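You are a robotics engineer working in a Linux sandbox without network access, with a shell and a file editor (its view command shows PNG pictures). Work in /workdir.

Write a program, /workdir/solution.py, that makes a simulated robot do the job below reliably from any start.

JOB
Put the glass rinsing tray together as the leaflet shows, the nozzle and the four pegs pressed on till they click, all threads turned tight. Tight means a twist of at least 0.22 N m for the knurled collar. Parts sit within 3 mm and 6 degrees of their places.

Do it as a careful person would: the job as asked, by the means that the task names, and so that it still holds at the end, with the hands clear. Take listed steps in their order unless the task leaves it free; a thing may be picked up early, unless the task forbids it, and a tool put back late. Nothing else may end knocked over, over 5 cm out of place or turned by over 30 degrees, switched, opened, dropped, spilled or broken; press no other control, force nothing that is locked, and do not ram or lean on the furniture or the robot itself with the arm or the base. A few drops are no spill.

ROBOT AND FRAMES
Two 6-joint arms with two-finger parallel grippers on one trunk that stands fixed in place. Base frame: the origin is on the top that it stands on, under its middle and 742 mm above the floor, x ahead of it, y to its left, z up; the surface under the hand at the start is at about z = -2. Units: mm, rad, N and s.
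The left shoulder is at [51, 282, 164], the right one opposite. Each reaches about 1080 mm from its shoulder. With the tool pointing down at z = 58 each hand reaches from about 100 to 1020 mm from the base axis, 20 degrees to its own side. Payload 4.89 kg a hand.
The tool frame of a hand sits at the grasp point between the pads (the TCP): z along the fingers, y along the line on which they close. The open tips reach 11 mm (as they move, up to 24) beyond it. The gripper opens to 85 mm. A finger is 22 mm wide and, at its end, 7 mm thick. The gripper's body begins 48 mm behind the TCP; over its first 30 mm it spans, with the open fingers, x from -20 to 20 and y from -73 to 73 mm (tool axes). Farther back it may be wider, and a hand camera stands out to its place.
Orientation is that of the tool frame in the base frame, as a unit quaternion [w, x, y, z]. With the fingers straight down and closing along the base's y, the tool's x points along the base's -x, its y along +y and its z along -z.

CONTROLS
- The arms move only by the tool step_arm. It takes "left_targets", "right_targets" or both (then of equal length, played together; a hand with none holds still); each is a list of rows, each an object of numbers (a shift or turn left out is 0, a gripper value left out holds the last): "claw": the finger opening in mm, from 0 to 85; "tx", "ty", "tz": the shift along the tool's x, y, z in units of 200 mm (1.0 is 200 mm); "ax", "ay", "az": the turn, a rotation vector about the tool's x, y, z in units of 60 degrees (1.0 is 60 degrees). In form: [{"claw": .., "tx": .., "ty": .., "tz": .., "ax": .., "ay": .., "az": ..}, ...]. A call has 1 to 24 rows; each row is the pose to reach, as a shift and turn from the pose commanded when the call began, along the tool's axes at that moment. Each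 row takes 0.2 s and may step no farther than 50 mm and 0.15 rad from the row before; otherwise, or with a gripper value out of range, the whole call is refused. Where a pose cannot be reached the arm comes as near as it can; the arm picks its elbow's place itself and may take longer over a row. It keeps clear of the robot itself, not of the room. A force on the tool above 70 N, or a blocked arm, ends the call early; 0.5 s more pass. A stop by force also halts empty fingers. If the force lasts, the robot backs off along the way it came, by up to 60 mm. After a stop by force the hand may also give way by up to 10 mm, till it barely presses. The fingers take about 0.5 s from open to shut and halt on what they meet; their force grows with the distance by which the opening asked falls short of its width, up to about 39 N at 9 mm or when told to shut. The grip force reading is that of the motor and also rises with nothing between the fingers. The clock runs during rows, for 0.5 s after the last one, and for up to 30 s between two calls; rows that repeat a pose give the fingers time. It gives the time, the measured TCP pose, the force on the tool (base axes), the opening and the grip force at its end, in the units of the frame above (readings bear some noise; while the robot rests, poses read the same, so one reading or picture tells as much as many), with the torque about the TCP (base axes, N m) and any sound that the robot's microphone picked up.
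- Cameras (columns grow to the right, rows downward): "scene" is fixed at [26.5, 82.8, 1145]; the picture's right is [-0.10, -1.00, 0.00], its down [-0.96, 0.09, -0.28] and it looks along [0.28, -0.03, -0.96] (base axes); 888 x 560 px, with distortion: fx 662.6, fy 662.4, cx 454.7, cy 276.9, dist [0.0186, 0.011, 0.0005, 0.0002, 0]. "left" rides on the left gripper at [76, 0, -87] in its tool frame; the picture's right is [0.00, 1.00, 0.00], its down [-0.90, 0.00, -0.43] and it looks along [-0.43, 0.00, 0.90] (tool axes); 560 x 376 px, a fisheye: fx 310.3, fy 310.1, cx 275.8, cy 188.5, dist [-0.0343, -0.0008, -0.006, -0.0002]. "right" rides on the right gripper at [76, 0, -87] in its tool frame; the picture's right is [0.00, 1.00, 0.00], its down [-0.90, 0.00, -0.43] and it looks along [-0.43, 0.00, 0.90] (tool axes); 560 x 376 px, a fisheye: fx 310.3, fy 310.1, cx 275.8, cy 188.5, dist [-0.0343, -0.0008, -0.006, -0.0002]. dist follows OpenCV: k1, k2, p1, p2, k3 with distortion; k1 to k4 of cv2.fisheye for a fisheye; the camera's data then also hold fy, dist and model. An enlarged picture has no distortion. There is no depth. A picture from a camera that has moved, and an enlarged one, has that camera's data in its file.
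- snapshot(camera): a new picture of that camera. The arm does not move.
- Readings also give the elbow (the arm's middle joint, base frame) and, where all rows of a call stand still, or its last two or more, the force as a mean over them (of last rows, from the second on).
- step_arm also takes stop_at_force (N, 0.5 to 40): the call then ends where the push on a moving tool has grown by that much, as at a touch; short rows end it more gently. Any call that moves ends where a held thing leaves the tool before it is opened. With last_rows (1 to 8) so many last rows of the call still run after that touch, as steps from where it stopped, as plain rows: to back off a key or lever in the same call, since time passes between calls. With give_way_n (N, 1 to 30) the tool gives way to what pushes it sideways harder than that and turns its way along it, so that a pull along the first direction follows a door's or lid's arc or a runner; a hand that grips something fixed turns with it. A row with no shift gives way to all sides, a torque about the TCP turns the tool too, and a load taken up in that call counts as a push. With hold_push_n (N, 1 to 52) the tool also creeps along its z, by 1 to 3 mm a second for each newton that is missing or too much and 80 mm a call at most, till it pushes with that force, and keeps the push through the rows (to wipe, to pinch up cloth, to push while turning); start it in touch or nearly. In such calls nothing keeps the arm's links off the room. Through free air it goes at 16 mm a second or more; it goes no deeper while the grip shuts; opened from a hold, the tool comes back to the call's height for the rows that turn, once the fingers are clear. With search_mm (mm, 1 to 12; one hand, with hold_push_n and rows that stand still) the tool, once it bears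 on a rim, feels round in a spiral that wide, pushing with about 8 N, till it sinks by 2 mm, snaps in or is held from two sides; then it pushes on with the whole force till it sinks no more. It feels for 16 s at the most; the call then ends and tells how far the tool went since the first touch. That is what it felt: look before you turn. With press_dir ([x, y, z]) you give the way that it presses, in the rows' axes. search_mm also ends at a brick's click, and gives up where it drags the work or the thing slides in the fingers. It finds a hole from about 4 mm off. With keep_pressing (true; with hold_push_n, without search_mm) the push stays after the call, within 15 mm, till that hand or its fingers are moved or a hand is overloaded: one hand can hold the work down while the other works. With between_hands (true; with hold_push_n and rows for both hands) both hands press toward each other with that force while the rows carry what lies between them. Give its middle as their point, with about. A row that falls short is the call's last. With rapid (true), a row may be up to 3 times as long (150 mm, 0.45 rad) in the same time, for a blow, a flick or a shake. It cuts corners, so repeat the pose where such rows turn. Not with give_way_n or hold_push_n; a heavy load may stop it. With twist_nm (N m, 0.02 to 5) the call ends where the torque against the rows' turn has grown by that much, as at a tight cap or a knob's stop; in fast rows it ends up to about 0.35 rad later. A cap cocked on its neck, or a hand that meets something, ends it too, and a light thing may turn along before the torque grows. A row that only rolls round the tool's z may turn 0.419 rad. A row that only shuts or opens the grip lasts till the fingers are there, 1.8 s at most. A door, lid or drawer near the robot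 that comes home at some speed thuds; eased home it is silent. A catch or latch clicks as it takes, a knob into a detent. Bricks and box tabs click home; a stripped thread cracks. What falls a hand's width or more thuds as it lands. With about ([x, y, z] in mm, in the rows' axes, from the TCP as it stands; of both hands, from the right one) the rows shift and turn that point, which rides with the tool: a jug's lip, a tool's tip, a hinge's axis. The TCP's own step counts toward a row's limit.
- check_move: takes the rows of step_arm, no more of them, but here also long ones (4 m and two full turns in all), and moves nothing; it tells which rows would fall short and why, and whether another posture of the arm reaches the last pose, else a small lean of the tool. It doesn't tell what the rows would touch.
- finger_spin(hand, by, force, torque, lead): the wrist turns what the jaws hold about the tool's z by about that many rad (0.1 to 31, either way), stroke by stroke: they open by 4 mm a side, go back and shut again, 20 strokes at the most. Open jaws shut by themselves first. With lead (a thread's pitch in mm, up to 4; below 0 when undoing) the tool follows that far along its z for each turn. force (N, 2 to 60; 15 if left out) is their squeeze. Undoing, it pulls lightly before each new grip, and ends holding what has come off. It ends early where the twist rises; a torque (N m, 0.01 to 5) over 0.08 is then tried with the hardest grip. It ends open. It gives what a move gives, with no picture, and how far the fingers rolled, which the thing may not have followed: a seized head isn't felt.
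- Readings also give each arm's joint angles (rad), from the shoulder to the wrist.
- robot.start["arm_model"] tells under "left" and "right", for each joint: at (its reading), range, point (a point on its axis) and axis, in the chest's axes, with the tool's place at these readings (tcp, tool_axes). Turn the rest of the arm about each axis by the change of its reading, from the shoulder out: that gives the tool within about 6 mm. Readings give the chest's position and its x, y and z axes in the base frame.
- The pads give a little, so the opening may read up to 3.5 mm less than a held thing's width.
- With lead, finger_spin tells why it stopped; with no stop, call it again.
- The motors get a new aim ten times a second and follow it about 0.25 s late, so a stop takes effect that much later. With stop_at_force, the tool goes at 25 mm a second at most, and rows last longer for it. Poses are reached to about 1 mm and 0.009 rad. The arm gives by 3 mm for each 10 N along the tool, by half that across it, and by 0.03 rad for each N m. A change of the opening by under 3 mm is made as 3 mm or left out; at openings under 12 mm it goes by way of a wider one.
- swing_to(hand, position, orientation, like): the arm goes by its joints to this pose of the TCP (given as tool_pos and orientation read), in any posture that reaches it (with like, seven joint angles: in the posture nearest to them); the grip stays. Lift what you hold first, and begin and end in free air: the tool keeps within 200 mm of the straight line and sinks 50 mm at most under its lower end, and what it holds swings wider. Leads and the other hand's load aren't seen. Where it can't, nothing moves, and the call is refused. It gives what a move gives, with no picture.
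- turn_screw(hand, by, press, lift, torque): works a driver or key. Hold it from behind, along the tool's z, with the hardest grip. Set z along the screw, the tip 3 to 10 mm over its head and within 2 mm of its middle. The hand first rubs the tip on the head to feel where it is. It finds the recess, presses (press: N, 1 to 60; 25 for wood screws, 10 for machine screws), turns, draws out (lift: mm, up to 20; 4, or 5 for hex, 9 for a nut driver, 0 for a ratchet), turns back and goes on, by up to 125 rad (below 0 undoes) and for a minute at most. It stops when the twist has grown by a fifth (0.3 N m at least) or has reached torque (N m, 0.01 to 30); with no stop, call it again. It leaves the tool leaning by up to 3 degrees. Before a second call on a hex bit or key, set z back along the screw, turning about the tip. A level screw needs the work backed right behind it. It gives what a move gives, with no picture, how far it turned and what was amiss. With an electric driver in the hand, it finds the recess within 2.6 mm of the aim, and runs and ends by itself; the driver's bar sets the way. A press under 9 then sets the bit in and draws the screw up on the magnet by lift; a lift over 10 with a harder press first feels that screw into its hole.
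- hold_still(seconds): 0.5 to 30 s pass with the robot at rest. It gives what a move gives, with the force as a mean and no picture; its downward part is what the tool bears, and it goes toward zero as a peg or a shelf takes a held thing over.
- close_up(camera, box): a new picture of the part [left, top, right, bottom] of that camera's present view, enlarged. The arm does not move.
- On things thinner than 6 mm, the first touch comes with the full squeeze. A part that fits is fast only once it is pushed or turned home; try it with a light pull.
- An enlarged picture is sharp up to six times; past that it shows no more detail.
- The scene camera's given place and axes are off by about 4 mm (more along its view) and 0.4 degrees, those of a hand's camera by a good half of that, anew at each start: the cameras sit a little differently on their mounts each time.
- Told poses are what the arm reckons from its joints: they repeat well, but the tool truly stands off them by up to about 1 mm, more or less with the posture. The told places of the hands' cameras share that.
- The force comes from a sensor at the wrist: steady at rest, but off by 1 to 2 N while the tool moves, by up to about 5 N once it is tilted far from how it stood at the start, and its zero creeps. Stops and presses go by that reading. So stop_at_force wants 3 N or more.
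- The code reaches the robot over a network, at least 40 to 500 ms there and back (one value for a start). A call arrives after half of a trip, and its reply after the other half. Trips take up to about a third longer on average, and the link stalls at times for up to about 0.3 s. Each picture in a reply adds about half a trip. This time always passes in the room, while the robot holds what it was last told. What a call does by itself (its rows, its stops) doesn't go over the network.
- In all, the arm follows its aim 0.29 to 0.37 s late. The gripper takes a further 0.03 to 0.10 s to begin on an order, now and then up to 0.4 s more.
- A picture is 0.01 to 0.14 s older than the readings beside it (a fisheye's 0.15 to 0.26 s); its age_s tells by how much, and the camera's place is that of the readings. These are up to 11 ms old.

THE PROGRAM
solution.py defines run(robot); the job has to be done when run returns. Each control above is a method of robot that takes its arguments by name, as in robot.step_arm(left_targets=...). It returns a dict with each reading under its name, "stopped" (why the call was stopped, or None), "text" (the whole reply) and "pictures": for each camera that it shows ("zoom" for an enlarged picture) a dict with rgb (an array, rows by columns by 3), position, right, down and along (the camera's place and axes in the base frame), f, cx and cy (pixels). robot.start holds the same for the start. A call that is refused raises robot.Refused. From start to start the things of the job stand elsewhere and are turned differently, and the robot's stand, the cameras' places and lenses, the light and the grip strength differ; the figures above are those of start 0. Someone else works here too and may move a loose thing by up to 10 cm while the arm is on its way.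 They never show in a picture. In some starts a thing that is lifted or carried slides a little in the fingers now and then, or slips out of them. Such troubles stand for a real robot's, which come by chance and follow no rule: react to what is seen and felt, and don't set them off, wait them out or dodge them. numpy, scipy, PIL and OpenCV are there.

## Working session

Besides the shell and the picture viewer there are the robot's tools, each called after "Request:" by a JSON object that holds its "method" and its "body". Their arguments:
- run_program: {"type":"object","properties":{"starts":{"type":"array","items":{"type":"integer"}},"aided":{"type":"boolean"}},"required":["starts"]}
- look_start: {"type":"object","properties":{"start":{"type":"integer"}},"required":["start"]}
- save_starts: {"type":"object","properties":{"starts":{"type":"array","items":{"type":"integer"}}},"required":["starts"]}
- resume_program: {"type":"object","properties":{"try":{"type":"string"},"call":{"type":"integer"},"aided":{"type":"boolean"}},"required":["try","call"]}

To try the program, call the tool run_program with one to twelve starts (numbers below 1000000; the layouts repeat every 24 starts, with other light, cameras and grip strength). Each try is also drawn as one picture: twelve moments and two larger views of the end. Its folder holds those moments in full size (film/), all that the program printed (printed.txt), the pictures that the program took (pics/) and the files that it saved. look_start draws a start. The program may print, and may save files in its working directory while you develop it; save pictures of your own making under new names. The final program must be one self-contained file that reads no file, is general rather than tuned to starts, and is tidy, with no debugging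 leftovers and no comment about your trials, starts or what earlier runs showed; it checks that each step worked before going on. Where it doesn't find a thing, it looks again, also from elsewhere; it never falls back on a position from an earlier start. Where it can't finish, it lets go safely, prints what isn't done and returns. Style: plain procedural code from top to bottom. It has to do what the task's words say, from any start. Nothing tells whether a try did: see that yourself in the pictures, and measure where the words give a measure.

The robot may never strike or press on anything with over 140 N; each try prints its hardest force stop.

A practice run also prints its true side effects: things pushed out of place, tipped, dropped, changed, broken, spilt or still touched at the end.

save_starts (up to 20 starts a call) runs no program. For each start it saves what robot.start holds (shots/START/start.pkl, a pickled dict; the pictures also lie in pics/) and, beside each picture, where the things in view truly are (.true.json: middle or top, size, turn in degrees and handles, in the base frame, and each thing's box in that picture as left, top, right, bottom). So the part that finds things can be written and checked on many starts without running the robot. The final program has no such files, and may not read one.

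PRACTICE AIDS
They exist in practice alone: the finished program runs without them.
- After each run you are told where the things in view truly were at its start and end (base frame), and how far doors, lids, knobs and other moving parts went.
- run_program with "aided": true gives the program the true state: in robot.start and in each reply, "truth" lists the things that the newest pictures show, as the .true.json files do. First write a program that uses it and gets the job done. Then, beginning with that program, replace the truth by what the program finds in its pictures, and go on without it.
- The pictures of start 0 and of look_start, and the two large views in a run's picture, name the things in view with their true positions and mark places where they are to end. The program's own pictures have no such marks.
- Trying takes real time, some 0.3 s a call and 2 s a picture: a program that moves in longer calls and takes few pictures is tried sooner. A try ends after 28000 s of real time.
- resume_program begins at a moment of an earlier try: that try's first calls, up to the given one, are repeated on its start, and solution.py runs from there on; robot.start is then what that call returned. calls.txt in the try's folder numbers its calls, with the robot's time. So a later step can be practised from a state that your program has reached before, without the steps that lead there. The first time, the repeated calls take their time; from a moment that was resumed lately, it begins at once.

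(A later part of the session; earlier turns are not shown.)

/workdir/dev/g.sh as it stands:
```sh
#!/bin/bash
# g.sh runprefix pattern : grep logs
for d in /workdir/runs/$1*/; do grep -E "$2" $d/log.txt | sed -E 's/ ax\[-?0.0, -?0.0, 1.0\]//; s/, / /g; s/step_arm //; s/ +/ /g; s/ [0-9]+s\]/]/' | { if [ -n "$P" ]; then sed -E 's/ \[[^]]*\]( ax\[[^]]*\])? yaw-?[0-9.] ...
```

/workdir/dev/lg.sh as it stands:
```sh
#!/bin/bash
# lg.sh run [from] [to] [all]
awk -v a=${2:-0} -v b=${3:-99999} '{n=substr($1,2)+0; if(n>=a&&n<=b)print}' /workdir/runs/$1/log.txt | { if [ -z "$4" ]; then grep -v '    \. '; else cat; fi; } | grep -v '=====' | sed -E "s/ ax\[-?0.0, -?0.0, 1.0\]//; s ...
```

```bash
cd /workdir && cat src/30_arm.py src/40_move.py
```

```text
# ---------------------------------------------------------------- the arms
# Joints are rows of six angles. The arms and hands are covered with balls (x, y, z, radius) to keep them clear.

SIDE = {'left': 1.0, 'right': -1.0}
OTHER = {'left': 'right', 'right': 'left'}
SHOULDER = np.array([60.0, 420.0, 164.0])
UPPER_ARM, FOREARM, WRIST_SIDE, WRIST_LINK, TOOL_LENGTH = 425.0, 392.0, 134.0, 100.0, 242.0
JOINT_LOW = np.array([-2.9, -1.3, 0.3, -1.0, 0.3, -3.0])
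JOINT_HIGH = np.array([2.9, 1.8, 2.74, 4.6, 2.84, 3.0])
CAMERA_PLACE = np.array([76.0, 0.0, -87.0])
CAMERA_AXES = np.array([[0, 1, 0], [-0.90264, 0, -0.43040], [-0.43040, 0, 0.90264]]).T
WIDE_OPEN = 85.0
# Postures for the idle arm; the later ones turn its shoulder away from things that lie by its foot.
PARKS = [np.array([swing, -0.25, 0.9, 0.65, np.pi / 2, 0.0]) for swing in (-0.6, 0.0, -1.4, 0.8, 1.6, 2.3)]


def hand_axes(yaw, lean):
    """Fingers down, closing along the turned y; a lean above 0 tips the wrist away from the camera's side."""
    return turn(Z * yaw) @ np.diag([-1.0, 1.0, -1.0]) @ turn(Y * lean)


def tip_reach(opening):
    """How far the finger tips stand beyond the TCP."""
    return np.sqrt(57.5 ** 2 - (opening / 2 - 5.5) ** 2) - 33.0


def forward(hand, joints):
    """The tool's positions and axes, and the arm's balls from its foot to its wrist."""
    s, q = SIDE[hand], np.atleast_2d(joints).T[..., None]
    ahead, inward = np.cos(q[0]) * X - s * np.sin(q[0]) * Y, -np.sin(q[0]) * X - s * np.cos(q[0]) * Y
    shoulder = SHOULDER * [1, s, 1] + 0 * ahead
    upper = UPPER_ARM * (np.sin(q[1]) * ahead + np.cos(q[1]) * Z)
    fore = FOREARM * (np.sin(q[1] + q[2]) * ahead + np.cos(q[1] + q[2]) * Z)
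    elbow, wrist, pitch = shoulder + upper, shoulder + upper + fore, q[1] + q[2] - q[3]
    link = np.cos(pitch) * ahead - np.sin(pitch) * Z
    z = np.cos(q[4]) * inward - np.sin(q[4]) * (np.sin(pitch) * ahead + np.cos(pitch) * Z)
    x = s * np.sin(q[5]) * np.cross(z, link) - np.cos(q[5]) * link
    balls = ([(shoulder - 130 * Z, 70), (shoulder - 90 * Z, 90)] + [(shoulder + d * inward, 72) for d in (0, 70, 138)]
             + [(shoulder + 138 * inward + t * upper, r) for t, r in ((.18, 64), (.34, 54), (.5, 54), (.66, 54), (.82, 64))]
             + [(elbow + d * inward, 72) for d in (138, 70, 7)]
             + [(elbow + 7 * inward + t * fore, 47) for t in (.2, .33, .46, .6, .73, .86)]
             + [(wrist + d * inward, 50) for d in (-5, 45, 90, WRIST_SIDE)]
             + [(wrist + WRIST_SIDE * inward + 50 * link, 47)])
    return (wrist + WRIST_SIDE * inward + WRIST_LINK * link + TOOL_LENGTH * z, np.stack([x, np.cross(z, x), z], -1),
            np.stack([np.hstack([centre, r + 0 * q[0]]) for centre, r in balls], 1))


def inverse(hand, poses):
    """The joints for each pose, elbow up; a row of NaN where it is out of reach."""
    s = SIDE[hand]
    position, axes = np.array([p[0] for p in poses]), np.array([p[1] for p in poses])
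    x, z = axes[..., 0], axes[..., 2]
    w = position - TOOL_LENGTH * z - SHOULDER * [1, s, 1]
    with np.errstate(invalid='ignore', divide='ignore'):
        q0 = -s * heading(w.T) - np.arcsin(WRIST_SIDE / length(w[:, :2]))
        c, n = np.cos(q0)[:, None], np.sin(q0)[:, None]
        ahead, inward = c * X - s * n * Y, -n * X - s * c * Y
        q4 = np.arccos((z * inward).sum(1))
        pitch = np.arctan2(-(z * ahead).sum(1), -z[:, 2])
        link = np.cos(pitch)[:, None] * ahead - np.sin(pitch)[:, None] * Z
        w = w - WRIST_SIDE * inward - WRIST_LINK * link
        q2 = np.arccos((length(w) ** 2 - UPPER_ARM ** 2 - FOREARM ** 2) / (2 * UPPER_ARM * FOREARM))
        q1 = np.arctan2((w * ahead).sum(1), w[:, 2]) - np.arctan2(FOREARM * np.sin(q2), UPPER_ARM + FOREARM * np.cos(q2))
        q5 = np.arctan2(s * (x * np.cross(z, link)).sum(1), -(x * link).sum(1))
    joints = np.stack([q0, q1, q2, q1 + q2 - pitch, q4, q5], 1)
    joints[~np.all((joints > JOINT_LOW) & (joints < JOINT_HIGH), 1)] = np.nan
    return joints


def hand_balls(opening):
    """In the tool's frame: first the wrist (3), then the gripper's body and camera (6), then the fingers."""
    tip, y = tip_reach(opening), opening / 2
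    finger = np.array([(0, 40 + opening / 7, -70, 24), (0, y / 2 + 32, tip / 2 - 59, 21)]
                      + [(x, y + 14, tip - 48, 16) for x in (-5, 5)]
                      + [(x, y + 6, tip - d, 8) for x in (-5, 5) for d in (19, 29)]
                      + [(x, y + 3.5, tip - d, 4) for x in (-7.5, 0, 7.5) for d in (4, 11)])
    body = [(0, 0, z, 39) for z in (-275, -240, -200, -160, -125)]
    return np.vstack([body, [(0, 0, -70, 26), (81, 0, -99, 24), (55, 0, -118, 14), (-43, 0, -105, 22)],
                      finger, finger * [1, -1, 1, 1]])


def finger_blocks(opening):
    """The fingers in the tool's frame, for what they hide from the camera."""
    tip = tip_reach(opening)
    return np.array([block(0, s * (opening / 2 + out), tip - back, tip - front, half_x, half_y) for s in (-1, 1)
                     for out, back, front, half_x, half_y in ((3.5, 38, -1.5, 12.5, 5), (8, 38, 10, 12.5, 6),
                                                              (16, 90, 36, 20, 18))])


def load_balls(kind, pose):
    """Balls that fill a carried thing's outline, given its pose in the tool's frame."""
    balls = []
    for x, y, z, half_x, half_y, half_z, radius in SHAPES[kind]['blocks']:
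        r = min(half_z, half_x + radius, 12.0)
        rim = rectangle(0, half_x - r, half_y - r, 0, 5) if half_x else ring(0, radius - r, count=int(radius - r) // 2 + 1)
        balls += [np.c_[to_base(pose, rim[:, :3] + [x, y, level]), np.full(len(rim), r)]
                  for level in np.linspace(z - half_z + r, z + half_z - r, int(np.ceil(half_z / r)))]
    return np.vstack(balls)


def moved_balls(pose, balls):
    return np.c_[to_base(pose, balls[:, :3]), balls[:, 3]]


def robot_balls(hand, joints, in_tool):
    """The arm's balls and those that ride on the tool, in the base frame, for each row of joints."""
    position, axes, arm = forward(hand, joints)
    centres = position[:, None] + in_tool[:, :3] @ np.swapaxes(axes, 1, 2)
    return arm, np.concatenate([centres, 0 * centres[..., :1] + in_tool[:, 3:]], -1)


def gap_between(a, b):
    return (length(a[:, :, None, :3] - b[:, None, :, :3]) - a[:, :, None, 3] - b[:, None, :, 3]).min((1, 2))


def clearance(hand, joints, in_tool, obstacles, other_joints=None):
    """For each row of joints, the room to spare toward the obstacles, the arm itself and the other arm."""
    gaps = np.full(len(joints), -1000.0)
    reached = ~np.isnan(joints[:, 0])
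    if reached.any():
        arm, tool = robot_balls(hand, joints[reached], in_tool)
        whole = np.concatenate([arm[:, 5:] + [0, 0, 0, 8], tool], 1)
        parts = [gap_to_obstacles(whole, obstacles),
                 gap_between(whole[:, 13:], arm[:, :9]) - 19,
                 gap_between(tool[:, 4:], arm[:, 13:20]) - 5]
        if other_joints is not None:
            other = np.concatenate(robot_balls(OTHER[hand], other_joints, hand_balls(WIDE_OPEN)), 1)
            parts.append(gap_between(whole, other[:, other[0, :, 3] > 7]) - 38)
        gaps[reached] = np.min(parts, 0)
    return gaps


def joint_path(hand, start, goal, step):
    """Joints along the straight way, so fine that no part of the arm goes much over step."""
    balls = np.concatenate(robot_balls(hand, np.linspace(start, goal, 6), hand_balls(WIDE_OPEN)), 1)
    return np.linspace(start, goal, int(5 * length(np.diff(balls, axis=0)).max() / step) + 3)


def is_clear(hand, start, goal, margin, scene):
    """Whether the straight way keeps the margin; it may be narrower only close to a narrow end."""
    room = clearance(hand, joint_path(hand, start, goal, 20), *scene)
    ramp = 2.0 * np.arange(len(room)) - 3
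    return np.all(room >= np.minimum(margin, np.minimum(room[0] + ramp, room[-1] + ramp[::-1])))


def plan_path(hand, start, goal, margin, scene):
    """The corners of the shortest clear way from start to goal over postures picked by chance; None if there is none."""
    if is_clear(hand, start, goal, margin, scene):
        return [start, goal]
    shifts = [*np.outer([40, 90, 160], Z), *(RANDOM.normal(size=(36, 3)) + Z / 2) * np.geomspace(30, 250, 36)[:, None]]
    midway = zip(*forward(hand, np.linspace(start, goal, 4))[:2])
    vias = inverse(hand, [shifted(pose, shift) for pose in midway for shift in shifts])
    nodes = np.vstack([start, goal, vias[clearance(hand, vias, *scene) > margin + 2]])
    costs = length((nodes[:, None] - nodes) * [1, 1, 1, 0.5, 0.5, 0.2]) + 0.05
    costs[0, 1] = costs[1, 0] = np.inf
    for _ in range(400):
        total, onward = dijkstra(costs, indices=1, return_predecessors=True)
        if np.isinf(total[0]):
            break
        route = [0]
        while route[-1] != 1:
            route.append(onward[route[-1]])
        blocked = [(a, b) for a, b in zip(route, route[1:]) if not is_clear(hand, nodes[a], nodes[b], margin, scene)]
        if not blocked:
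            return list(nodes[route])
        for a, b in blocked:
            costs[a, b] = costs[b, a] = np.inf
            costs[[a, b]] += 0.2
    return None

# ---------------------------------------------------------------- moving
# job holds all that is known: the robot, its last readings, the things, the room, and what a hand carries.
# A step that doesn't work raises RuntimeError; the caller lets go, looks again and tries anew.

CAMERA_POST = [(upright(0, 0, 0), np.array([block(0, 0, -20, 70, radius=66), block(-25, 0, 60, 130, 115, 32)])),
               ((100 * Z, turn(Y * -0.23)), np.array([block(0, 0, 0, 1200, radius=28)]))]


def call(job, control, **arguments):
    reply = getattr(job['robot'], control)(**arguments)
    job['now'] = {**job['now'], **reply}
    job['clicked'] |= any(sound in str(reply.get('heard')) for sound in ('snap', 'click'))
    log_call(job, control, arguments, reply)  #D
    return reply


def joints_of(job, hand):
    return np.delete(job['now'][hand + '_joint angles'], 2)


def tool_pose(job, hand):
    quaternion = np.roll(job['now'][hand + '_orientation'], -1)
    return np.array(job['now'][hand + '_tool_pos'], float), Rotation.from_quat(quaternion).as_matrix()


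def opening_of(job, hand):
    return float(np.clip(job['now'][hand + '_gripper_width'], 0, WIDE_OPEN))


def level(z):
    return upright(0, 0, z), np.array([block(0, 0, -500, 0, 3000, 3000)])


def obstacles_of(job, without=(), floor=0.0):
    """The room, the table (raised by floor) and all things but the named ones and the one that is carried."""
    skipped = [id(thing) for thing in without]
    return [level(job['table'] + floor), *CAMERA_POST, *job['room']] + [
        (thing['pose'], SHAPES[thing['kind']]['blocks']) for thing in job['things']
        if thing['pose'] is not None and not thing['hand'] and id(thing) not in skipped]


def carried_by(job, hand):
    return next((thing for thing in job['things'] if thing['hand'] == hand), None)


def rows_to(job, hand, poses):
    back = invert(tool_pose(job, hand))
    steps = [compose(back, pose) for pose in poses]
    return [dict(zip(('tx', 'ty', 'tz', 'ax', 'ay', 'az'), np.r_[shift / 200, turn_of(axes) * 3 / np.pi].tolist()))
            for shift, axes in steps]


def follow(job, hand, poses, **options):
    """Takes the tool through the poses; tells whether it went through all without a stop."""
    for first in range(0, len(poses), 20):
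        rows = rows_to(job, hand, poses[first:first + 20])
        if dropped(job, hand, rows, options): return False  #D
        reply = call(job, 'step_arm', **{hand + '_targets': rows}, **options)
        if reply['stopped']:
            return False
        if 'out of reach' in reply['text'] and length(tool_pose(job, hand)[0] - poses[first + len(rows) - 1][0]) > 2:
            raise RuntimeError('the arm fell short of its aim')
    return True


def move(job, hand, goal, step=30.0, **options):
    """Goes straight to the pose, by step mm a row."""
    position, axes = tool_pose(job, hand)
    shift, spin = goal[0] - position, turn_of(goal[1] @ axes.T)
    count = int(max(length(shift) / step, length(spin) / 0.12)) + 1
    poses = [(position + shift * t, turn(spin * t) @ axes) for t in np.arange(1, count + 1) / count]
    return follow(job, hand, poses, **options)


def set_opening(job, hand, opening):
    call(job, 'step_arm', **{hand + '_targets': [{'claw': float(opening)}] * 3})
    return opening_of(job, hand)


def travel(job, hand, goal):
    """Takes the arm to these joints, round all that is known to be in the way."""
    if np.isnan(goal[0]):
        raise RuntimeError('the pose is out of reach')
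    in_tool, load = hand_balls(opening_of(job, hand)), carried_by(job, hand)
    if load:
        in_tool = np.vstack([in_tool, load_balls(load['kind'], load['hold'])])
    start, scene = joints_of(job, hand), (in_tool, obstacles_of(job, floor=40), joints_of(job, OTHER[hand]))
    for margin in (min(12 + 6 * job['failures'], 30), 8, 3):
        path = plan_path(hand, start, goal, margin, scene)
        if path:
            break
    else:
        raise RuntimeError('there is no clear way for the arm')
    fine = list(zip(*forward(hand, np.vstack([joint_path(hand, a, b, 8) for a, b in zip(path, path[1:])]))[:2]))
    poses, pace = [tool_pose(job, hand)], 0.6 if load else 1.0
    for pose, following in zip(fine, fine[1:]):
        if length(following[0] - poses[-1][0]) > 44 * pace or length(turn_of(following[1] @ poses[-1][1].T)) > 0.13 * pace:
            poses.append(pose)
    if not follow(job, hand, poses[1:] + fine[-1:]):
        raise RuntimeError('the arm stopped on its way: %s' % job['now']['stopped'])


def travel_to(job, hand, pose):
    travel(job, hand, inverse(hand, [pose])[0])


def park(job, hand, joints=PARKS[0]):
    if length((joints_of(job, hand) - joints)[:5]) > 0.05:
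        travel(job, hand, joints)


def make_room(job, hand, rest=PARKS[0]):
    """Parks the other arm, and first this one if it is in the way."""
    if clearance(OTHER[hand], rest[None], hand_balls(WIDE_OPEN), [], joints_of(job, hand)) < 15:
        park(job, hand)
    park(job, OTHER[hand], rest)


# ---------------------------------------------------------------- taking pictures

SLANTS = (-0.25, 0.0, 0.25, 0.5, 0.75)


def camera_in_tool(job, hand):
    """The hand camera's pose in the tool's frame, as calibrated."""
    error = job['camera_error'][hand]
    return np.mean(job['told_mounts'][hand], 0) + error[:3], turn(error[3:]) @ CAMERA_AXES


def corrected(told, error):
    """A hand camera's pose from the told one and from how it sits on its mount (shift and turn, in the tool's axes)."""
    tool = told[1] @ CAMERA_AXES.T
    return told[0] + tool @ error[:3], tool @ turn(error[3:]) @ CAMERA_AXES


def look(job, hand, middle, radius):
    """An enlarged picture, by that hand's camera, of what lies within the radius of the point."""
    call(job, 'hold_still', seconds=0.5)
    tool = tool_pose(job, hand)
    lens = job['lenses'][hand]
    q = to_local(compose(tool, (CAMERA_PLACE, CAMERA_AXES)), middle)
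    flat = (q[:2] + radius * np.array([[-1, 0], [1, 0], [0, -1], [0, 1]])) / max(q[2], 20.0)
    matrix = np.array([[lens['f'], 0, lens['cx']], [0, lens['fy'], lens['cy']], [0, 0, 1]])
    pixels = cv2.fisheye.distortPoints(flat[None], matrix, np.array(lens['dist'], float))[0]
    size = np.array(lens['rgb'].shape[1::-1])
    low = np.clip(pixels.min(0), 0, size - 50)
    picture = call(job, 'close_up', camera=hand, box=np.r_[low, np.clip(pixels.max(0), low + 50, size)].tolist())
    picture = picture['pictures']['zoom']
    axes = np.stack([picture['right'], picture['down'], picture['along']], 1)
    told = np.array(picture['position'], float), turn(turn_of(axes))
    job['told_mounts'][hand].append(to_local(tool, told[0]))
    view = dict(rgb=np.ascontiguousarray(picture['rgb']), f=picture['f'], centre=np.array([picture['cx'], picture['cy']]),
                hand=hand, told=told, pose=corrected(told, job['camera_error'][hand]),
                screens=[(tool, finger_blocks(opening_of(job, hand)))], layers={})
    log_view(job, view)  #D
    return view


def viewpoints(job, hand, target, distance, slants):
    """Clear postures from which the camera sees the target, as (joints, slant); a slant of 0 looks straight down."""
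    aim = CAMERA_AXES @ unit(np.array([0, -0.14, 1]))
    ways = [(yaw, slant) for yaw in np.radians(np.arange(0, 360, 20)) for slant in slants]
    axes = [hand_axes(yaw, np.arcsin(-aim[0]) - slant) for yaw, slant in ways]
    joints = inverse(hand, [(target - a @ (distance * aim + CAMERA_PLACE), a) for a in axes])
    in_tool, other = hand_balls(WIDE_OPEN), joints_of(job, OTHER[hand])
    clear = np.flatnonzero(clearance(hand, joints, in_tool, obstacles_of(job, floor=40), other) > 15)
    found = []
    for i in clear:
        sight = np.c_[target - np.outer(np.linspace(10, distance, 12), axes[i] @ aim), np.full(12, 15.0)][None]
        arms = np.concatenate([forward(hand, joints[i])[2], forward(OTHER[hand], other)[2]], 1)
        if gap_between(sight, arms) > 0 and gap_to_obstacles(sight, CAMERA_POST) > 0:
            found.append((joints[i], ways[i][1]))
    return found


def look_from_above(job, hand, target, radius, variety=0.0):
    """Moves the camera over the target and looks; with variety, from a side picked by chance. Gives one view or none."""
    options = viewpoints(job, hand, target, 150 + 1.5 * radius, SLANTS)
    if not options:
        return []
    now, variety = joints_of(job, hand), variety + 2 * job['failures']
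    travel(job, hand, min(options, key=lambda o: 4 * abs(o[1] - 0.2) + length(o[0] - now) + variety * RANDOM.random())[0])
    return [look(job, hand, target, radius)]


def look_round(job, hand, target, radius, count, options):
    """Looks at the target from so many of the viewpoints at the most, as unlike each other as may be."""
    axes, chosen = forward(hand, [option[0] for option in options])[1].reshape(-1, 9), [RANDOM.integers(len(options))]
    while len(chosen) < count:
        chosen.append(length(axes[:, None] - axes[chosen]).min(1).argmax())
    views = []
    for joints in sorted((options[i][0] for i in set(chosen)), key=lambda joints: joints[5]):
        travel(job, hand, joints)
        views.append(look(job, hand, target, radius))
    return views
```

```bash
cd /workdir && cat runs/024_start85/printed.txt | tail -20; grep -n -i 'block' runs/024_start85/log.txt | cut -c1-400; W=160 dev/g.sh 024_start85 'BUILT|TROUBLE|PLAN|plan'
```

```text
At the peg: the arm stopped on its way: stopped in row 9 (left hand): the arm was blocked (upper arm on something outside); the commanded pose is now the measured one
The tray is put together.
558:[584 v102 1059s]    ! stopped in row 9 (left hand): the arm was blocked (upper arm on something outside); the commanded pose is now the measured one | the left upper arm leant on something, up to 44 N
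559:[584 v102 1059s] TROUBLE peg the arm stopped on its way: stopped in row 9 (left hand): the arm was blocked (upper arm on something outside); the commanded pose is now the measured one
85 [116 v36] plan stem 3.74 left [-0.6 -0.25 0.9 0.65 1.57 0.0] [0.0 0.0 50.5] ax[0.0 0.0 -1.0] yaw60.0 12 30.0
85 [149 v43] BUILT stem [254.84 188.84 9.4] yaw0.7 ERR [-0.2 0.8 -0.1] tilt 0 yaw -89.0
85 [149 v43] plan strainer 4.72 left [-0.6 -0.25 0.9 0.65 1.57 0.0] [0.84 0.0 37.16] ax[-0.259 0.0 -0.966] yaw180.0 12 30.0
85 [180 v50] BUILT strainer [143.55 187.14 9.47] yaw0.7 ERR [-0.4 1.1 -0.0] tilt 0 yaw -58.0
85 [180 v50] plan seal 6.31 left [-0.6 -0.25 0.9 0.65 1.57 0.0] [-0.91 -3.38 27.79] ax[0.129 0.483 -0.866] yaw75.0 26 44.0
85 [226 v55] BUILT seal [254.58 188.12 31.55] yaw0.6 ERR [0.6 0.1 -0.3] tilt 0 yaw -152.0
85 [226 v55] plan collar 3.75 right [0.0 -0.25 0.9 0.65 1.57 0.0] [0.0 0.0 29.37] ax[0.0 0.0 -1.0] yaw180.0 42 60.0
85 [325 v61] BUILT collar [254.16 187.91 19.97] yaw0.8 ERR [-0.8 -0.1 -0.5] tilt 0 yaw -163.0
85 [325 v61] plan star 5.53 left [0.8 -0.25 0.9 0.65 1.57 0.0] [0.0 0.0 32.43] ax[0.0 0.0 -1.0] yaw90.0 24 42.0
85 [358 v68] BUILT star [254.29 188.28 56.16] yaw0.7 ERR [-0.7 0.3 0.2] tilt 0 yaw 2.0
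85 [358 v68] plan nozzle 3.44 left [-0.6 -0.25 0.9 0.65 1.57 0.0] [0.0 0.0 26.89] ax[0.0 0.0 -1.0] yaw-30.0 18 36.0
85 [400 v74] BUILT nozzle [254.17 187.99 70.78] yaw0.6 ERR [0.2 -0.0 0.3] tilt 1 yaw -14.0
85 [400 v74] plan grid 4.06 left [-0.6 -0.25 0.9 0.65 1.57 0.0] [0.0 0.0 55.45] ax[0.0 0.0 -1.0] yaw90.0 6 24.0
85 [400 v74] plan grid 3.96 left [-0.6 -0.25 0.9 0.65 1.57 0.0] [0.0 0.0 55.45] ax[0.0 0.0 -1.0] yaw90.0 6 24.0
85 [434 v81] BUILT grid [49.95 186.41 9.07] yaw0.7 ERR [-1.1 1.4 0.1] tilt 0 yaw -179.0
85 [434 v81] plan grid 3.8 left [-0.6 -0.25 0.9 0.65 1.57 0.0] [0.0 0.0 55.45] ax[0.0 0.0 -1.0] yaw90.0 6 24.0
85 [468 v88] BUILT grid [143.04 186.95 8.89] yaw0.7 ERR [0.0 -0.1 -0.1] tilt 0 yaw 1.0
85 [468 v88] plan peg 4.57 left [-0.6 -0.25 0.9 0.65 1.57 0.0] [-14.65 0.0 27.93] ax[0.669 -0.0 -0.743] yaw180.0 24 42.0
85 [468 v88] plan peg 3.85 right [-0.6 -0.25 0.9 0.65 1.57 0.0] [-14.65 0.0 27.93] ax[0.669 -0.0 -0.743] yaw180.0 24 42.0
85 [468 v88] plan peg 4.3 right [-0.6 -0.25 0.9 0.65 1.57 0.0] [-14.65 0.0 27.93] ax[0.669 -0.0 -0.743] yaw180.0 24 42.0
85 [468 v88] plan peg 10.17 left [-0.6 -0.25 0.9 0.65 1.57 0.0] [-17.05 0.0 22.32] ax[0.914 -0.0 -0.407] yaw180.0 24 42.0
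85 [515 v95] BUILT peg [50.76 137.82 37.49] yaw0.7 ERR [-0.2 0.8 -0.0] tilt 1 yaw -136.0
85 [515 v95] plan peg 6.13 left [-0.6 -0.25 0.9 0.65 1.57 0.0] [-14.65 0.0 27.93] ax[0.669 -0.0 -0.743] yaw180.0 24 42.0
85 [515 v95] plan peg 9.38 left [-0.6 -0.25 0.9 0.65 1.57 0.0] [-17.05 0.0 22.32] ax[0.914 -0.0 -0.407] yaw180.0 24 42.0
85 [515 v95] plan peg 10.13 left [-0.6 -0.25 0.9 0.65 1.57 0.0] [-17.05 0.0 22.32] ax[0.914 -0.0 -0.407] yaw180.0 24 42.0
85 [583 v102] BUILT peg [49.94 233.75 37.35] yaw0.7 ERR [-0.1 -0.3 -0.1] tilt 1 yaw 91.0
85 [583 v102] plan peg 4.05 right [-0.6 -0.25 0.9 0.65 1.57 0.0] [-14.65 0.0 27.93] ax[0.669 -0.0 -0.743] yaw180.0 24 42.0
85 [583 v102] plan peg 7.24 right [-0.6 -0.25 0.9 0.65 1.57 0.0] [-17.05 0.0 22.32] ax[0.914 -0.0 -0.407] yaw180.0 24 42.0
85 [584 v102] TROUBLE peg the arm stopped on its way: stopped in row 9 left hand: the arm was blocked upper arm on something outside; the commanded pose is now the
85 [584 v102] plan peg 4.05 right [-0.6 -0.25 0.9 0.65 1.57 0.0] [-14.65 0.0 27.93] ax[0.669 -0.0 -0.743] yaw180.0 24 42.0
85 [584 v102] plan peg 7.24 right [-0.6 -0.25 0.9 0.65 1.57 0.0] [-17.05 0.0 22.32] ax[0.914 -0.0 -0.407] yaw180.0 24 42.0
85 [632 v109] BUILT peg [143.37 138.86 36.76] yaw0.8 ERR [-1.6 0.9 -0.7] tilt 1 yaw -164.0
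85 [632 v109] plan peg inf
85 [632 v109] plan peg 6.56 right [-0.6 -0.25 0.9 0.65 1.57 0.0] [-17.05 0.0 22.32] ax[0.914 -0.0 -0.407] yaw180.0 24 42.0
85 [673 v116] plan peg 4.47 left [-0.6 -0.25 0.9 0.65 1.57 0.0] [-14.65 0.0 27.93] ax[0.669 -0.0 -0.743] yaw180.0 24 42.0
85 [717 v123] BUILT peg [142.82 235.09 38.42] yaw0.6 ERR [0.8 0.1 0.9] tilt 2 yaw -178.0
```

```bash
cd /workdir && W=220 dev/lg.sh 024_start85 515 592 a; cat src/05_debug.py
```

```text
[515 v95] . left 6 [49.6 139.0 169.5] F [-0.4 -0.3 0.4] w 0.0 37.4
[515 v95] BUILT peg [50.76 137.82 37.49] yaw0.7 ERR [-0.2 0.8 -0.0] tilt 1 yaw -136.0
[515 v95] plan peg 6.13 left [-0.6 -0.25 0.9 0.65 1.57 0.0] [-14.65 0.0 27.93] ax[0.669 -0.0 -0.743] yaw180.0 24 42.0
[515 v95] plan peg 9.38 left [-0.6 -0.25 0.9 0.65 1.57 0.0] [-17.05 0.0 22.32] ax[0.914 -0.0 -0.407] yaw180.0 24 42.0
[515 v95] plan peg 10.13 left [-0.6 -0.25 0.9 0.65 1.57 0.0] [-17.05 0.0 22.32] ax[0.914 -0.0 -0.407] yaw180.0 24 42.0
[516 v95] . left 3 [49.6 139.0 169.4] F [-0.3 -0.1 0.5] w 85.1 0.0
[517 v95] . left 4 [147.5 195.3 268.0] F [-0.1 -0.4 0.7] w 85.1 0.1
[519 v96] confirm pan [158.19 187.31 -2.5] yaw0.7 0.9 moved [0.0 0.22 0.01] ERR [-0.8 0.3 0.0] tilt 0 yaw 1.0
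[520 v96] . left 16 [351.9 -324.0 239.1] F [-0.2 -0.7 0.0] w 85.1 0.1
[522 v97] confirm peg [388.28 -422.08 10.74] ax[-0.016 0.997 -0.075] yaw-89.1 0.81 moved [-0.56 1.55 0.0] ERR [-1.3 1.3 1.1] tilt 94 yaw -179.0
[523 v97] . left 3 [351.9 -323.7 239.2] F [-0.5 -0.9 0.3] w 42.9 0.0
[524 v97] . left 20 [394.1 -363.5 74.8] F [-0.5 -2.8 0.6] w 42.4 0.2
[525 v97] . left 4 [386.8 -349.8 56.5] F [-1.1 -3.2 0.8] w 42.4 0.0
[527 v98] confirm peg [388.55 -421.64 10.74] ax[-0.011 0.997 -0.075] yaw-89.3 0.84 moved [0.27 0.44 0.0] ERR [-0.9 1.8 1.1] tilt 94 yaw -179.0
[528 v98] . left 1 [388.4 -357.1 51.4] F [-1.3 -2.8 0.6] w 42.4 0.0
[529 v98] . left 10 g8 [387.7 -393.4 23.3] F [-1.4 -3.2 1.1] w 42.4 0.1
[530 v98] . left 3 [387.6 -393.2 23.1] F [-1.2 -3.2 1.2] w 24.0 46.9
[531 v98] . left 5 [388.1 -393.0 73.1] F [-1.2 -3.3 0.2] w 24.0 46.4
[532 v98] . left 20 [245.1 -97.3 210.5] F [-1.0 -1.4 -0.3] w 24.0 47.0
[533 v98] . left 20 [129.4 123.0 262.7] F [-1.5 -0.1 -0.5] w 24.0 46.8
[534 v98] . left 11 [34.9 232.8 104.8] F [-1.3 -0.2 -1.0] w 24.0 46.5
[536 v99] confirm pan [158.18 186.79 -2.91] yaw0.6 0.86 moved [-0.02 -0.53 -0.42] ERR [-0.8 -0.2 -0.4] tilt 0 yaw 1.0
[538 v100] held peg [49.26 232.73 77.36] ax[-0.0 0.005 1.0] yaw0.5 0.51 ERR [-1.7 0.9 1.9] tilt 1 yaw 91.0
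[538 v100] slid peg [49.96 232.67 76.37] ax[-0.014 -0.005 1.0] yaw0.5 0.75 [0.7 -0.07 -0.99] [0.59 -0.78 0.01] ERR [-1.5 0.5 0.9] tilt 1 yaw 91.0
[539 v100] . left 1 [34.6 234.1 92.5] F [-1.6 0.0 -0.7] w 24.0 46.6
[540 v100] . left 17 g5 [35.0 233.7 74.8] F [-1.7 -0.4 -1.8] w 24.0 46.8
[540 v100] ! stopped in row 11 left hand: touch
[540 v100] lowered peg [-107.99 48.05 49.03]
[541 v100] . left 5 {'hold_push_n': 10 'search_mm': 4 'press_dir': [0.650791080079738 0.0034690356081009495 0.7592489287977943]} [35.2 233.7 71.0] F [-2.6 -0.3 -0.2] w 24.0 46.6
[541 v100] ! stopped in row 5 left hand: it sank and bears again or is held from two sides | the left tool went since the first touch: [0.3 0.1 -3.2]
[541 v100] felt peg [-107.61 48.14 45.32]
[542 v100] . left 3 [35.2 233.8 71.0] F [-1.6 0.1 -0.7] w 36.5 0.1
[543 v100] . left 7 [34.6 234.0 170.7] F [-1.4 -0.3 -0.8] w 36.5 0.0
[544 v100] . left 3 [34.6 234.0 170.6] F [-1.4 0.0 -0.8] w 0.0 37.7
[545 v100] . left 17 [49.7 233.2 163.2] F [0.3 0.2 0.3] w 0.0 37.6
[547 v101] confirm pan [158.54 187.1 -2.65] yaw0.7 0.94 moved [0.36 0.32 0.27] ERR [-0.5 0.1 -0.1] tilt 0 yaw 1.0
[548 v101] . left 1 [49.8 233.5 152.3] F [-0.4 -0.1 0.8] w 0.0 37.7
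[550 v102] leaning peg [49.57 233.64 43.48] ax[0.091 -0.018 0.996] yaw0.8 0.8 ERR [-0.2 0.0 0.8] tilt 5 yaw 92.0
[551 v102] . left 1 [56.1 232.6 152.3] F [-0.1 -0.3 0.2] w 0.0 38.2
[552 v102] . left 11 g4 [56.3 231.8 136.7] F [-0.2 -0.6 1.6] w 0.0 38.3
[552 v102] ! stopped in row 9 left hand: touch
[553 v102] . left 1 [50.2 233.6 136.6] F [0.3 0.1 5.2] w 0.0 36.8
[554 v102] . left 1 [50.1 233.5 136.4] F [0.2 0.1 10.5] w 0.0 37.2
[555 v102] . left 1 [50.3 233.7 136.2] F [-0.3 -0.1 15.8] w 0.0 36.6
[556 v102] . left 1 [50.2 233.7 135.8] F [-0.2 0.1 18.4] w 0.0 37.0
[557 v102] . left 1 [50.2 233.8 134.9] F [0.1 0.2 22.4] w 0.0 37.4
[558 v102] . left 1 [48.9 233.9 131.6] F [0.4 0.2 17.9] w 0.0 36.7
[558 v102] ! None | heard: snap
[559 v102] . left 1 [48.9 233.9 131.6] F [0.6 0.2 17.9] w 0.0 37.2
[560 v102] . left 1 [49.0 233.9 131.6] F [0.7 0.0 17.9] w 0.0 36.8
[561 v102] . left 1 [49.0 233.9 131.5] F [0.7 0.2 17.6] w 0.0 37.0
[562 v102] . left 1 [49.0 233.9 131.5] F [0.8 0.2 17.7] w 0.0 36.8
[563 v102] . left 1 [49.0 233.9 131.5] F [0.8 0.0 17.9] w 0.0 37.1
[564 v102] . left 1 [49.0 233.8 131.5] F [0.9 -0.2 18.0] w 0.0 37.4
[565 v102] . left 1 [49.0 233.8 131.5] F [0.9 -0.3 17.6] w 0.0 36.9
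[566 v102] . left 1 [49.1 233.8 131.5] F [0.9 -0.3 17.8] w 0.0 37.0
[567 v102] . left 1 [49.1 233.8 131.5] F [1.0 -0.5 17.4] w 0.0 37.3
[568 v102] . left 1 [49.1 233.8 131.5] F [1.1 -0.5 17.7] w 0.0 37.3
[569 v102] . left 1 [49.1 233.8 131.5] F [1.1 -0.4 17.8] w 0.0 37.0
[570 v102] . left 1 [49.1 233.8 131.5] F [1.1 -0.6 17.6] w 0.0 36.8
[571 v102] . left 1 [50.0 233.4 131.3] F [-0.1 -0.5 21.6] w 0.0 37.1
[572 v102] . left 1 [50.1 233.4 131.3] F [-0.1 -0.9 21.5] w 0.0 36.9
[573 v102] . left 1 [50.1 233.3 131.3] F [0.0 -0.9 21.8] w 0.0 36.7
[574 v102] . left 1 [50.1 233.3 131.3] F [0.1 -1.1 21.3] w 0.0 37.1
[575 v102] . left 1 [50.1 233.3 131.3] F [-0.2 -1.3 21.7] w 0.0 37.0
[576 v102] . left 1 [50.1 233.3 131.3] F [0.0 -1.4 21.6] w 0.0 37.5
[577 v102] . left 1 [50.1 233.3 131.3] F [0.2 -1.4 21.7] w 0.0 37.0
[578 v102] . left 1 [50.1 233.2 131.3] F [0.1 -1.4 21.5] w 0.0 37.0
[579 v102] . left 1 [50.1 233.2 131.2] F [0.2 -1.6 21.4] w 0.0 36.4
[580 v102] . left 1 [50.1 233.2 131.2] F [0.0 -1.6 21.3] w 0.0 36.6
[581 v102] . left 1 [50.1 233.2 131.2] F [-0.1 -1.9 21.5] w 0.0 36.2
[582 v102] . left 1 [50.1 233.2 131.2] F [0.1 -1.7 21.1] w 0.0 37.3
[582 v102] pressed peg 20.7 [0.16 -0.55 -1.39] T [6.1 -1.36 -0.0]
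[583 v102] . left 6 [49.2 234.3 169.1] F [0.0 0.3 0.4] w 0.0 38.3
[583 v102] BUILT peg [49.94 233.75 37.35] yaw0.7 ERR [-0.1 -0.3 -0.1] tilt 1 yaw 91.0
[583 v102] plan peg 4.05 right [-0.6 -0.25 0.9 0.65 1.57 0.0] [-14.65 0.0 27.93] ax[0.669 -0.0 -0.743] yaw180.0 24 42.0
[583 v102] plan peg 7.24 right [-0.6 -0.25 0.9 0.65 1.57 0.0] [-17.05 0.0 22.32] ax[0.914 -0.0 -0.407] yaw180.0 24 42.0
[584 v102] . left 16 [187.4 235.9 375.3] F [-0.2 0.0 0.5] w 0.0 37.6
[584 v102] ! stopped in row 9 left hand: the arm was blocked upper arm on something outside | the left upper arm leant on something up to 44 N
[584 v102] TROUBLE peg the arm stopped on its way: stopped in row 9 left hand: the arm was blocked upper arm on something outside
[584 v102] plan peg 4.05 right [-0.6 -0.25 0.9 0.65 1.57 0.0] [-14.65 0.0 27.93] ax[0.669 -0.0 -0.743] yaw180.0 24 42.0
[584 v102] plan peg 7.24 right [-0.6 -0.25 0.9 0.65 1.57 0.0] [-17.05 0.0 22.32] ax[0.914 -0.0 -0.407] yaw180.0 24 42.0
[585 v102] . left 10 [327.4 440.6 646.4] F [-0.1 -0.4 0.4] w 0.0 37.3
[585 v102] ! None | the left upper arm leant on something up to 30 N
[586 v102] . right 3 [327.9 -438.5 647.0] F [0.3 -0.3 -0.9] w 85.1 0.0
[587 v102] . right 20 [200.5 101.6 282.4] F [0.3 0.1 -0.4] w 85.1 0.0
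[588 v102] . right 2 [146.0 113.8 257.8] F [1.1 0.3 -0.3] w 85.1 0.1
[590 v103] confirm pan [158.04 187.11 -2.74] yaw0.9 0.77 moved [-0.5 0.01 -0.09] ERR [-1.0 0.1 -0.2] tilt 0 yaw 1.0
[591 v103] . right 12 [446.7 -220.0 251.0] F [0.0 0.3 -0.6] w 85.1 0.0
import pickle as _pk, time as _tm, os as _os  #D
_LOG = {'n': 0, 'v': 0, 't0': _tm.time()}  #D
def _fmt(a):  #D
    import numpy as np  #D
    if isinstance(a, tuple) and len(a) == 2 and getattr(a[1], 'shape', 0) == (3, 3):  #D
        return '%s ax%s yaw%.1f' % (np.round(a[0], 2).tolist(), np.round(a[1][:, 2], 3).tolist(), np.degrees(np.arctan2(a[1][1, 0], a[1][0, 0])))  #D
    if isinstance(a, (np.ndarray, float, np.floating)):  #D
        return str(np.round(a, 2).tolist())  #D
    return str(a)  #D
def log(*a):  #D
    open('log.txt', 'a').write('[%d v%d %ds] ' % (_LOG['n'], _LOG['v'], _tm.time() - _LOG['t0']) + ' '.join(_fmt(x) for x in a) + '\n')  #D
def log_call(job, control, arguments, reply):  #D
    _LOG['n'] += 1  #D
    known = ('clock', 'stop', 'head pan', 'left_', 'right_', 'chest', 'left joints allow', 'right joints allow')  #D
    extra = [l for l in reply['text'].split('\n') if not l.startswith(known) and 'times; it has' not in l]  #D
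    h = arguments.get('hand') or ('left' if 'left_targets' in arguments else 'right' if 'right_targets' in arguments else None)  #D
    if h:  #D
        log('   .', control, h, len(arguments.get(h + '_targets', [])), {k: v for k, v in arguments.items() if 'targets' not in k and k != 'hand'} or '', reply.get(h + '_tool_pos'), 'F', reply.get(h + '_force'), 'T', reply.get(h + '_torque'), 'w', reply.get(h + '_gripper_width'), reply.get(h + '_finger_force'))  #D
    if extra or reply['stopped']:  #D
        log('   !', reply['stopped'], '|', ' ; '.join(extra))  #D
def log_view(job, view):  #D
    _LOG['v'] += 1  #D
    import cv2  #D
    v = dict(view, rgb=cv2.imencode('.jpg', view['rgb'], [cv2.IMWRITE_JPEG_QUALITY, 97, cv2.IMWRITE_JPEG_SAMPLING_FACTOR, cv2.IMWRITE_JPEG_SAMPLING_FACTOR_444])[1], truth=job['now'].get('truth'), n=_LOG['n'], table=job['table'], mount=camera_in_tool(job, view['hand']))  #D
    _pk.dump(v, open('views.pkl', 'ab'))  #D
_NAMES = {'rinser pan': 'pan', 'drain strainer': 'strainer', 'valve stem': 'stem', 'red seal': 'seal', 'black rinser star': 'star', 'drip grid': 'grid', 'knurled collar': 'collar', 'spray nozzle': 'nozzle', 'blue glass peg': 'peg', 'stem holder': 'holder'}  #D
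def log_error(job, what, kind, pose, *more):  #D
    import numpy as np  #D
    m = middle_of(kind, pose)  #D
    T = [t for t in job['now'].get('truth') or [] if _NAMES.get(t['name']) == kind]  #D
    t = min(T, key=lambda t: length(m - t['centre'])) if T else None  #D
    log(what, kind, pose, *more, *(['ERR', np.round(m - t['centre'], 1), 'tilt', t['tilt'], 'yaw', t['yaw']] if t else []))  #D
def log_state(job, name):  #D
    _pk.dump({k: v for k, v in job.items() if k not in ('robot', 'now', 'green')}, open('job_%d.pkl' % _LOG['n'], 'wb'))  #D
    log('=====', name)  #D
_RESUME, _LAST_STEP, _MOST_FAILURES = None, 12, 2  #D
def load_job(robot):  #D
    import glob  #D
    if _RESUME:  #D
        job = _pk.load(open('/workdir/runs/%s/job_%d.pkl' % _RESUME, 'rb'))  #D
        job.update(robot=robot, now=robot.start, failures=0); _LOG['n'] = _RESUME[1]  #D
        return job  #D
import random as _rn  #D
_DROP = {'rows': None, 'p': 0.0, 'kinds': '', 'done': set()}  #D
def arm_drop(job, thing):  #D
    step = sum(t['fast'] for t in job['things'])  #D
    _DROP['rows'] = None  #D
    if step not in _DROP['done'] and (not _DROP['kinds'] or thing['kind'] in _DROP['kinds']):  #D
        _DROP['done'].add(step)  #D
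        if _rn.random() < _DROP['p']:  #D
            _DROP['rows'] = int(2 + _rn.expovariate(1 / 12))  #D
def dropped(job, hand, rows, options):  #D
    thing = carried_by(job, hand)  #D
    if not thing or _DROP['rows'] is None:  #D
        return False  #D
    k = _DROP['rows']  #D
    _DROP['rows'] = k - len(rows) if k >= len(rows) else None  #D
    if k >= len(rows):  #D
        return False  #D
    call(job, 'step_arm', **{hand + '_targets': rows[:k] + [dict(r, claw=thing['width'] + 6.0) for r in rows[k:k + 3]]}, **options)  #D
    set_opening(job, hand, max(thing['width'] - (4 if thing['kind'] == 'seal' else 12), 0))  #D
    log('TEST DROP', thing['kind'], held_pose(job, thing))  #D
    return True  #D
```

```bash
cd /workdir && ls runs/024_start85 runs/024_start85/film; cat dev/show.py dev/ov.py
```

```text
runs/024_start85:
calls.txt
film
film.png
job_116.pkl
job_149.pkl
job_180.pkl
job_226.pkl
job_319.pkl
job_325.pkl
job_358.pkl
job_400.pkl
job_434.pkl
job_468.pkl
job_515.pkl
job_583.pkl
job_584.pkl
job_632.pkl
job_717.pkl
log.txt
pics
printed.txt
solution.py
views.pkl

runs/024_start85/film:
00_0s.png
01_34s.png
02_95s.png
03_140s.png
04_195s.png
05_279s.png
06_429s.png
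07_595s.png
08_735s.png
09_862s.png
10_1077s.png
11_1247s.png
exec(open('/workdir/dev/load.py').read())
run=glob.glob('/workdir/runs/'+sys.argv[1]+'*')[0];sc=float(sys.argv[2])
V=views(run)
ims=[]
for a in sys.argv[3:]:
    im=draw(V[int(a)-1],sc,0.8);cv2.putText(im,'v'+a,(3,14),0,.5,(0,255,255));ims.append(im)
cv2.imwrite('/workdir/v/a.png',tile(ims,min(len(ims),int(1500/560/sc))))
"""ov.py run scale start:view:kind ... : fits the kind from its true pose and draws it"""
exec(open('/workdir/dev/load.py').read())
ims=[];C={}
for a in sys.argv[3:]:
    s,n,k=a.split(':')
    if s not in C: C[s]=views(glob.glob('/workdir/runs/%s_start%s'%(sys.argv[1],s))[0])
    v=C[s][int(n)-1]
    T=[t for t in v['truth'] if NAMES.get(t['name']) in SHAPES]
    t=min((t for t in T if NAMES[t['name']]==k),key=lambda t:length(project(v,np.array(t['centre']))-v['centre']))
    scr=[(true_pose(o),SHAPES[NAMES[o['name']]]['blocks']) for o in T if o is not t]
    p,sh=max((fit([v],k,true_pose(t,f),(1,1,.5,0,0,.01),scr) for f in (0,1)),key=lambda r:r[1]); p,sh=fit([v],k,p,(.2,.2,.1,0,0,.002),scr)
    im=draw(v,float(sys.argv[2]),0.8);cv2.putText(im,'%s %.2f'%(a,sh),(3,14),0,.5,(0,255,255));ims.append(im)
cv2.imwrite('/workdir/v/a.png',tile(ims,min(len(ims),int(1700/560/float(sys.argv[2])))))
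```

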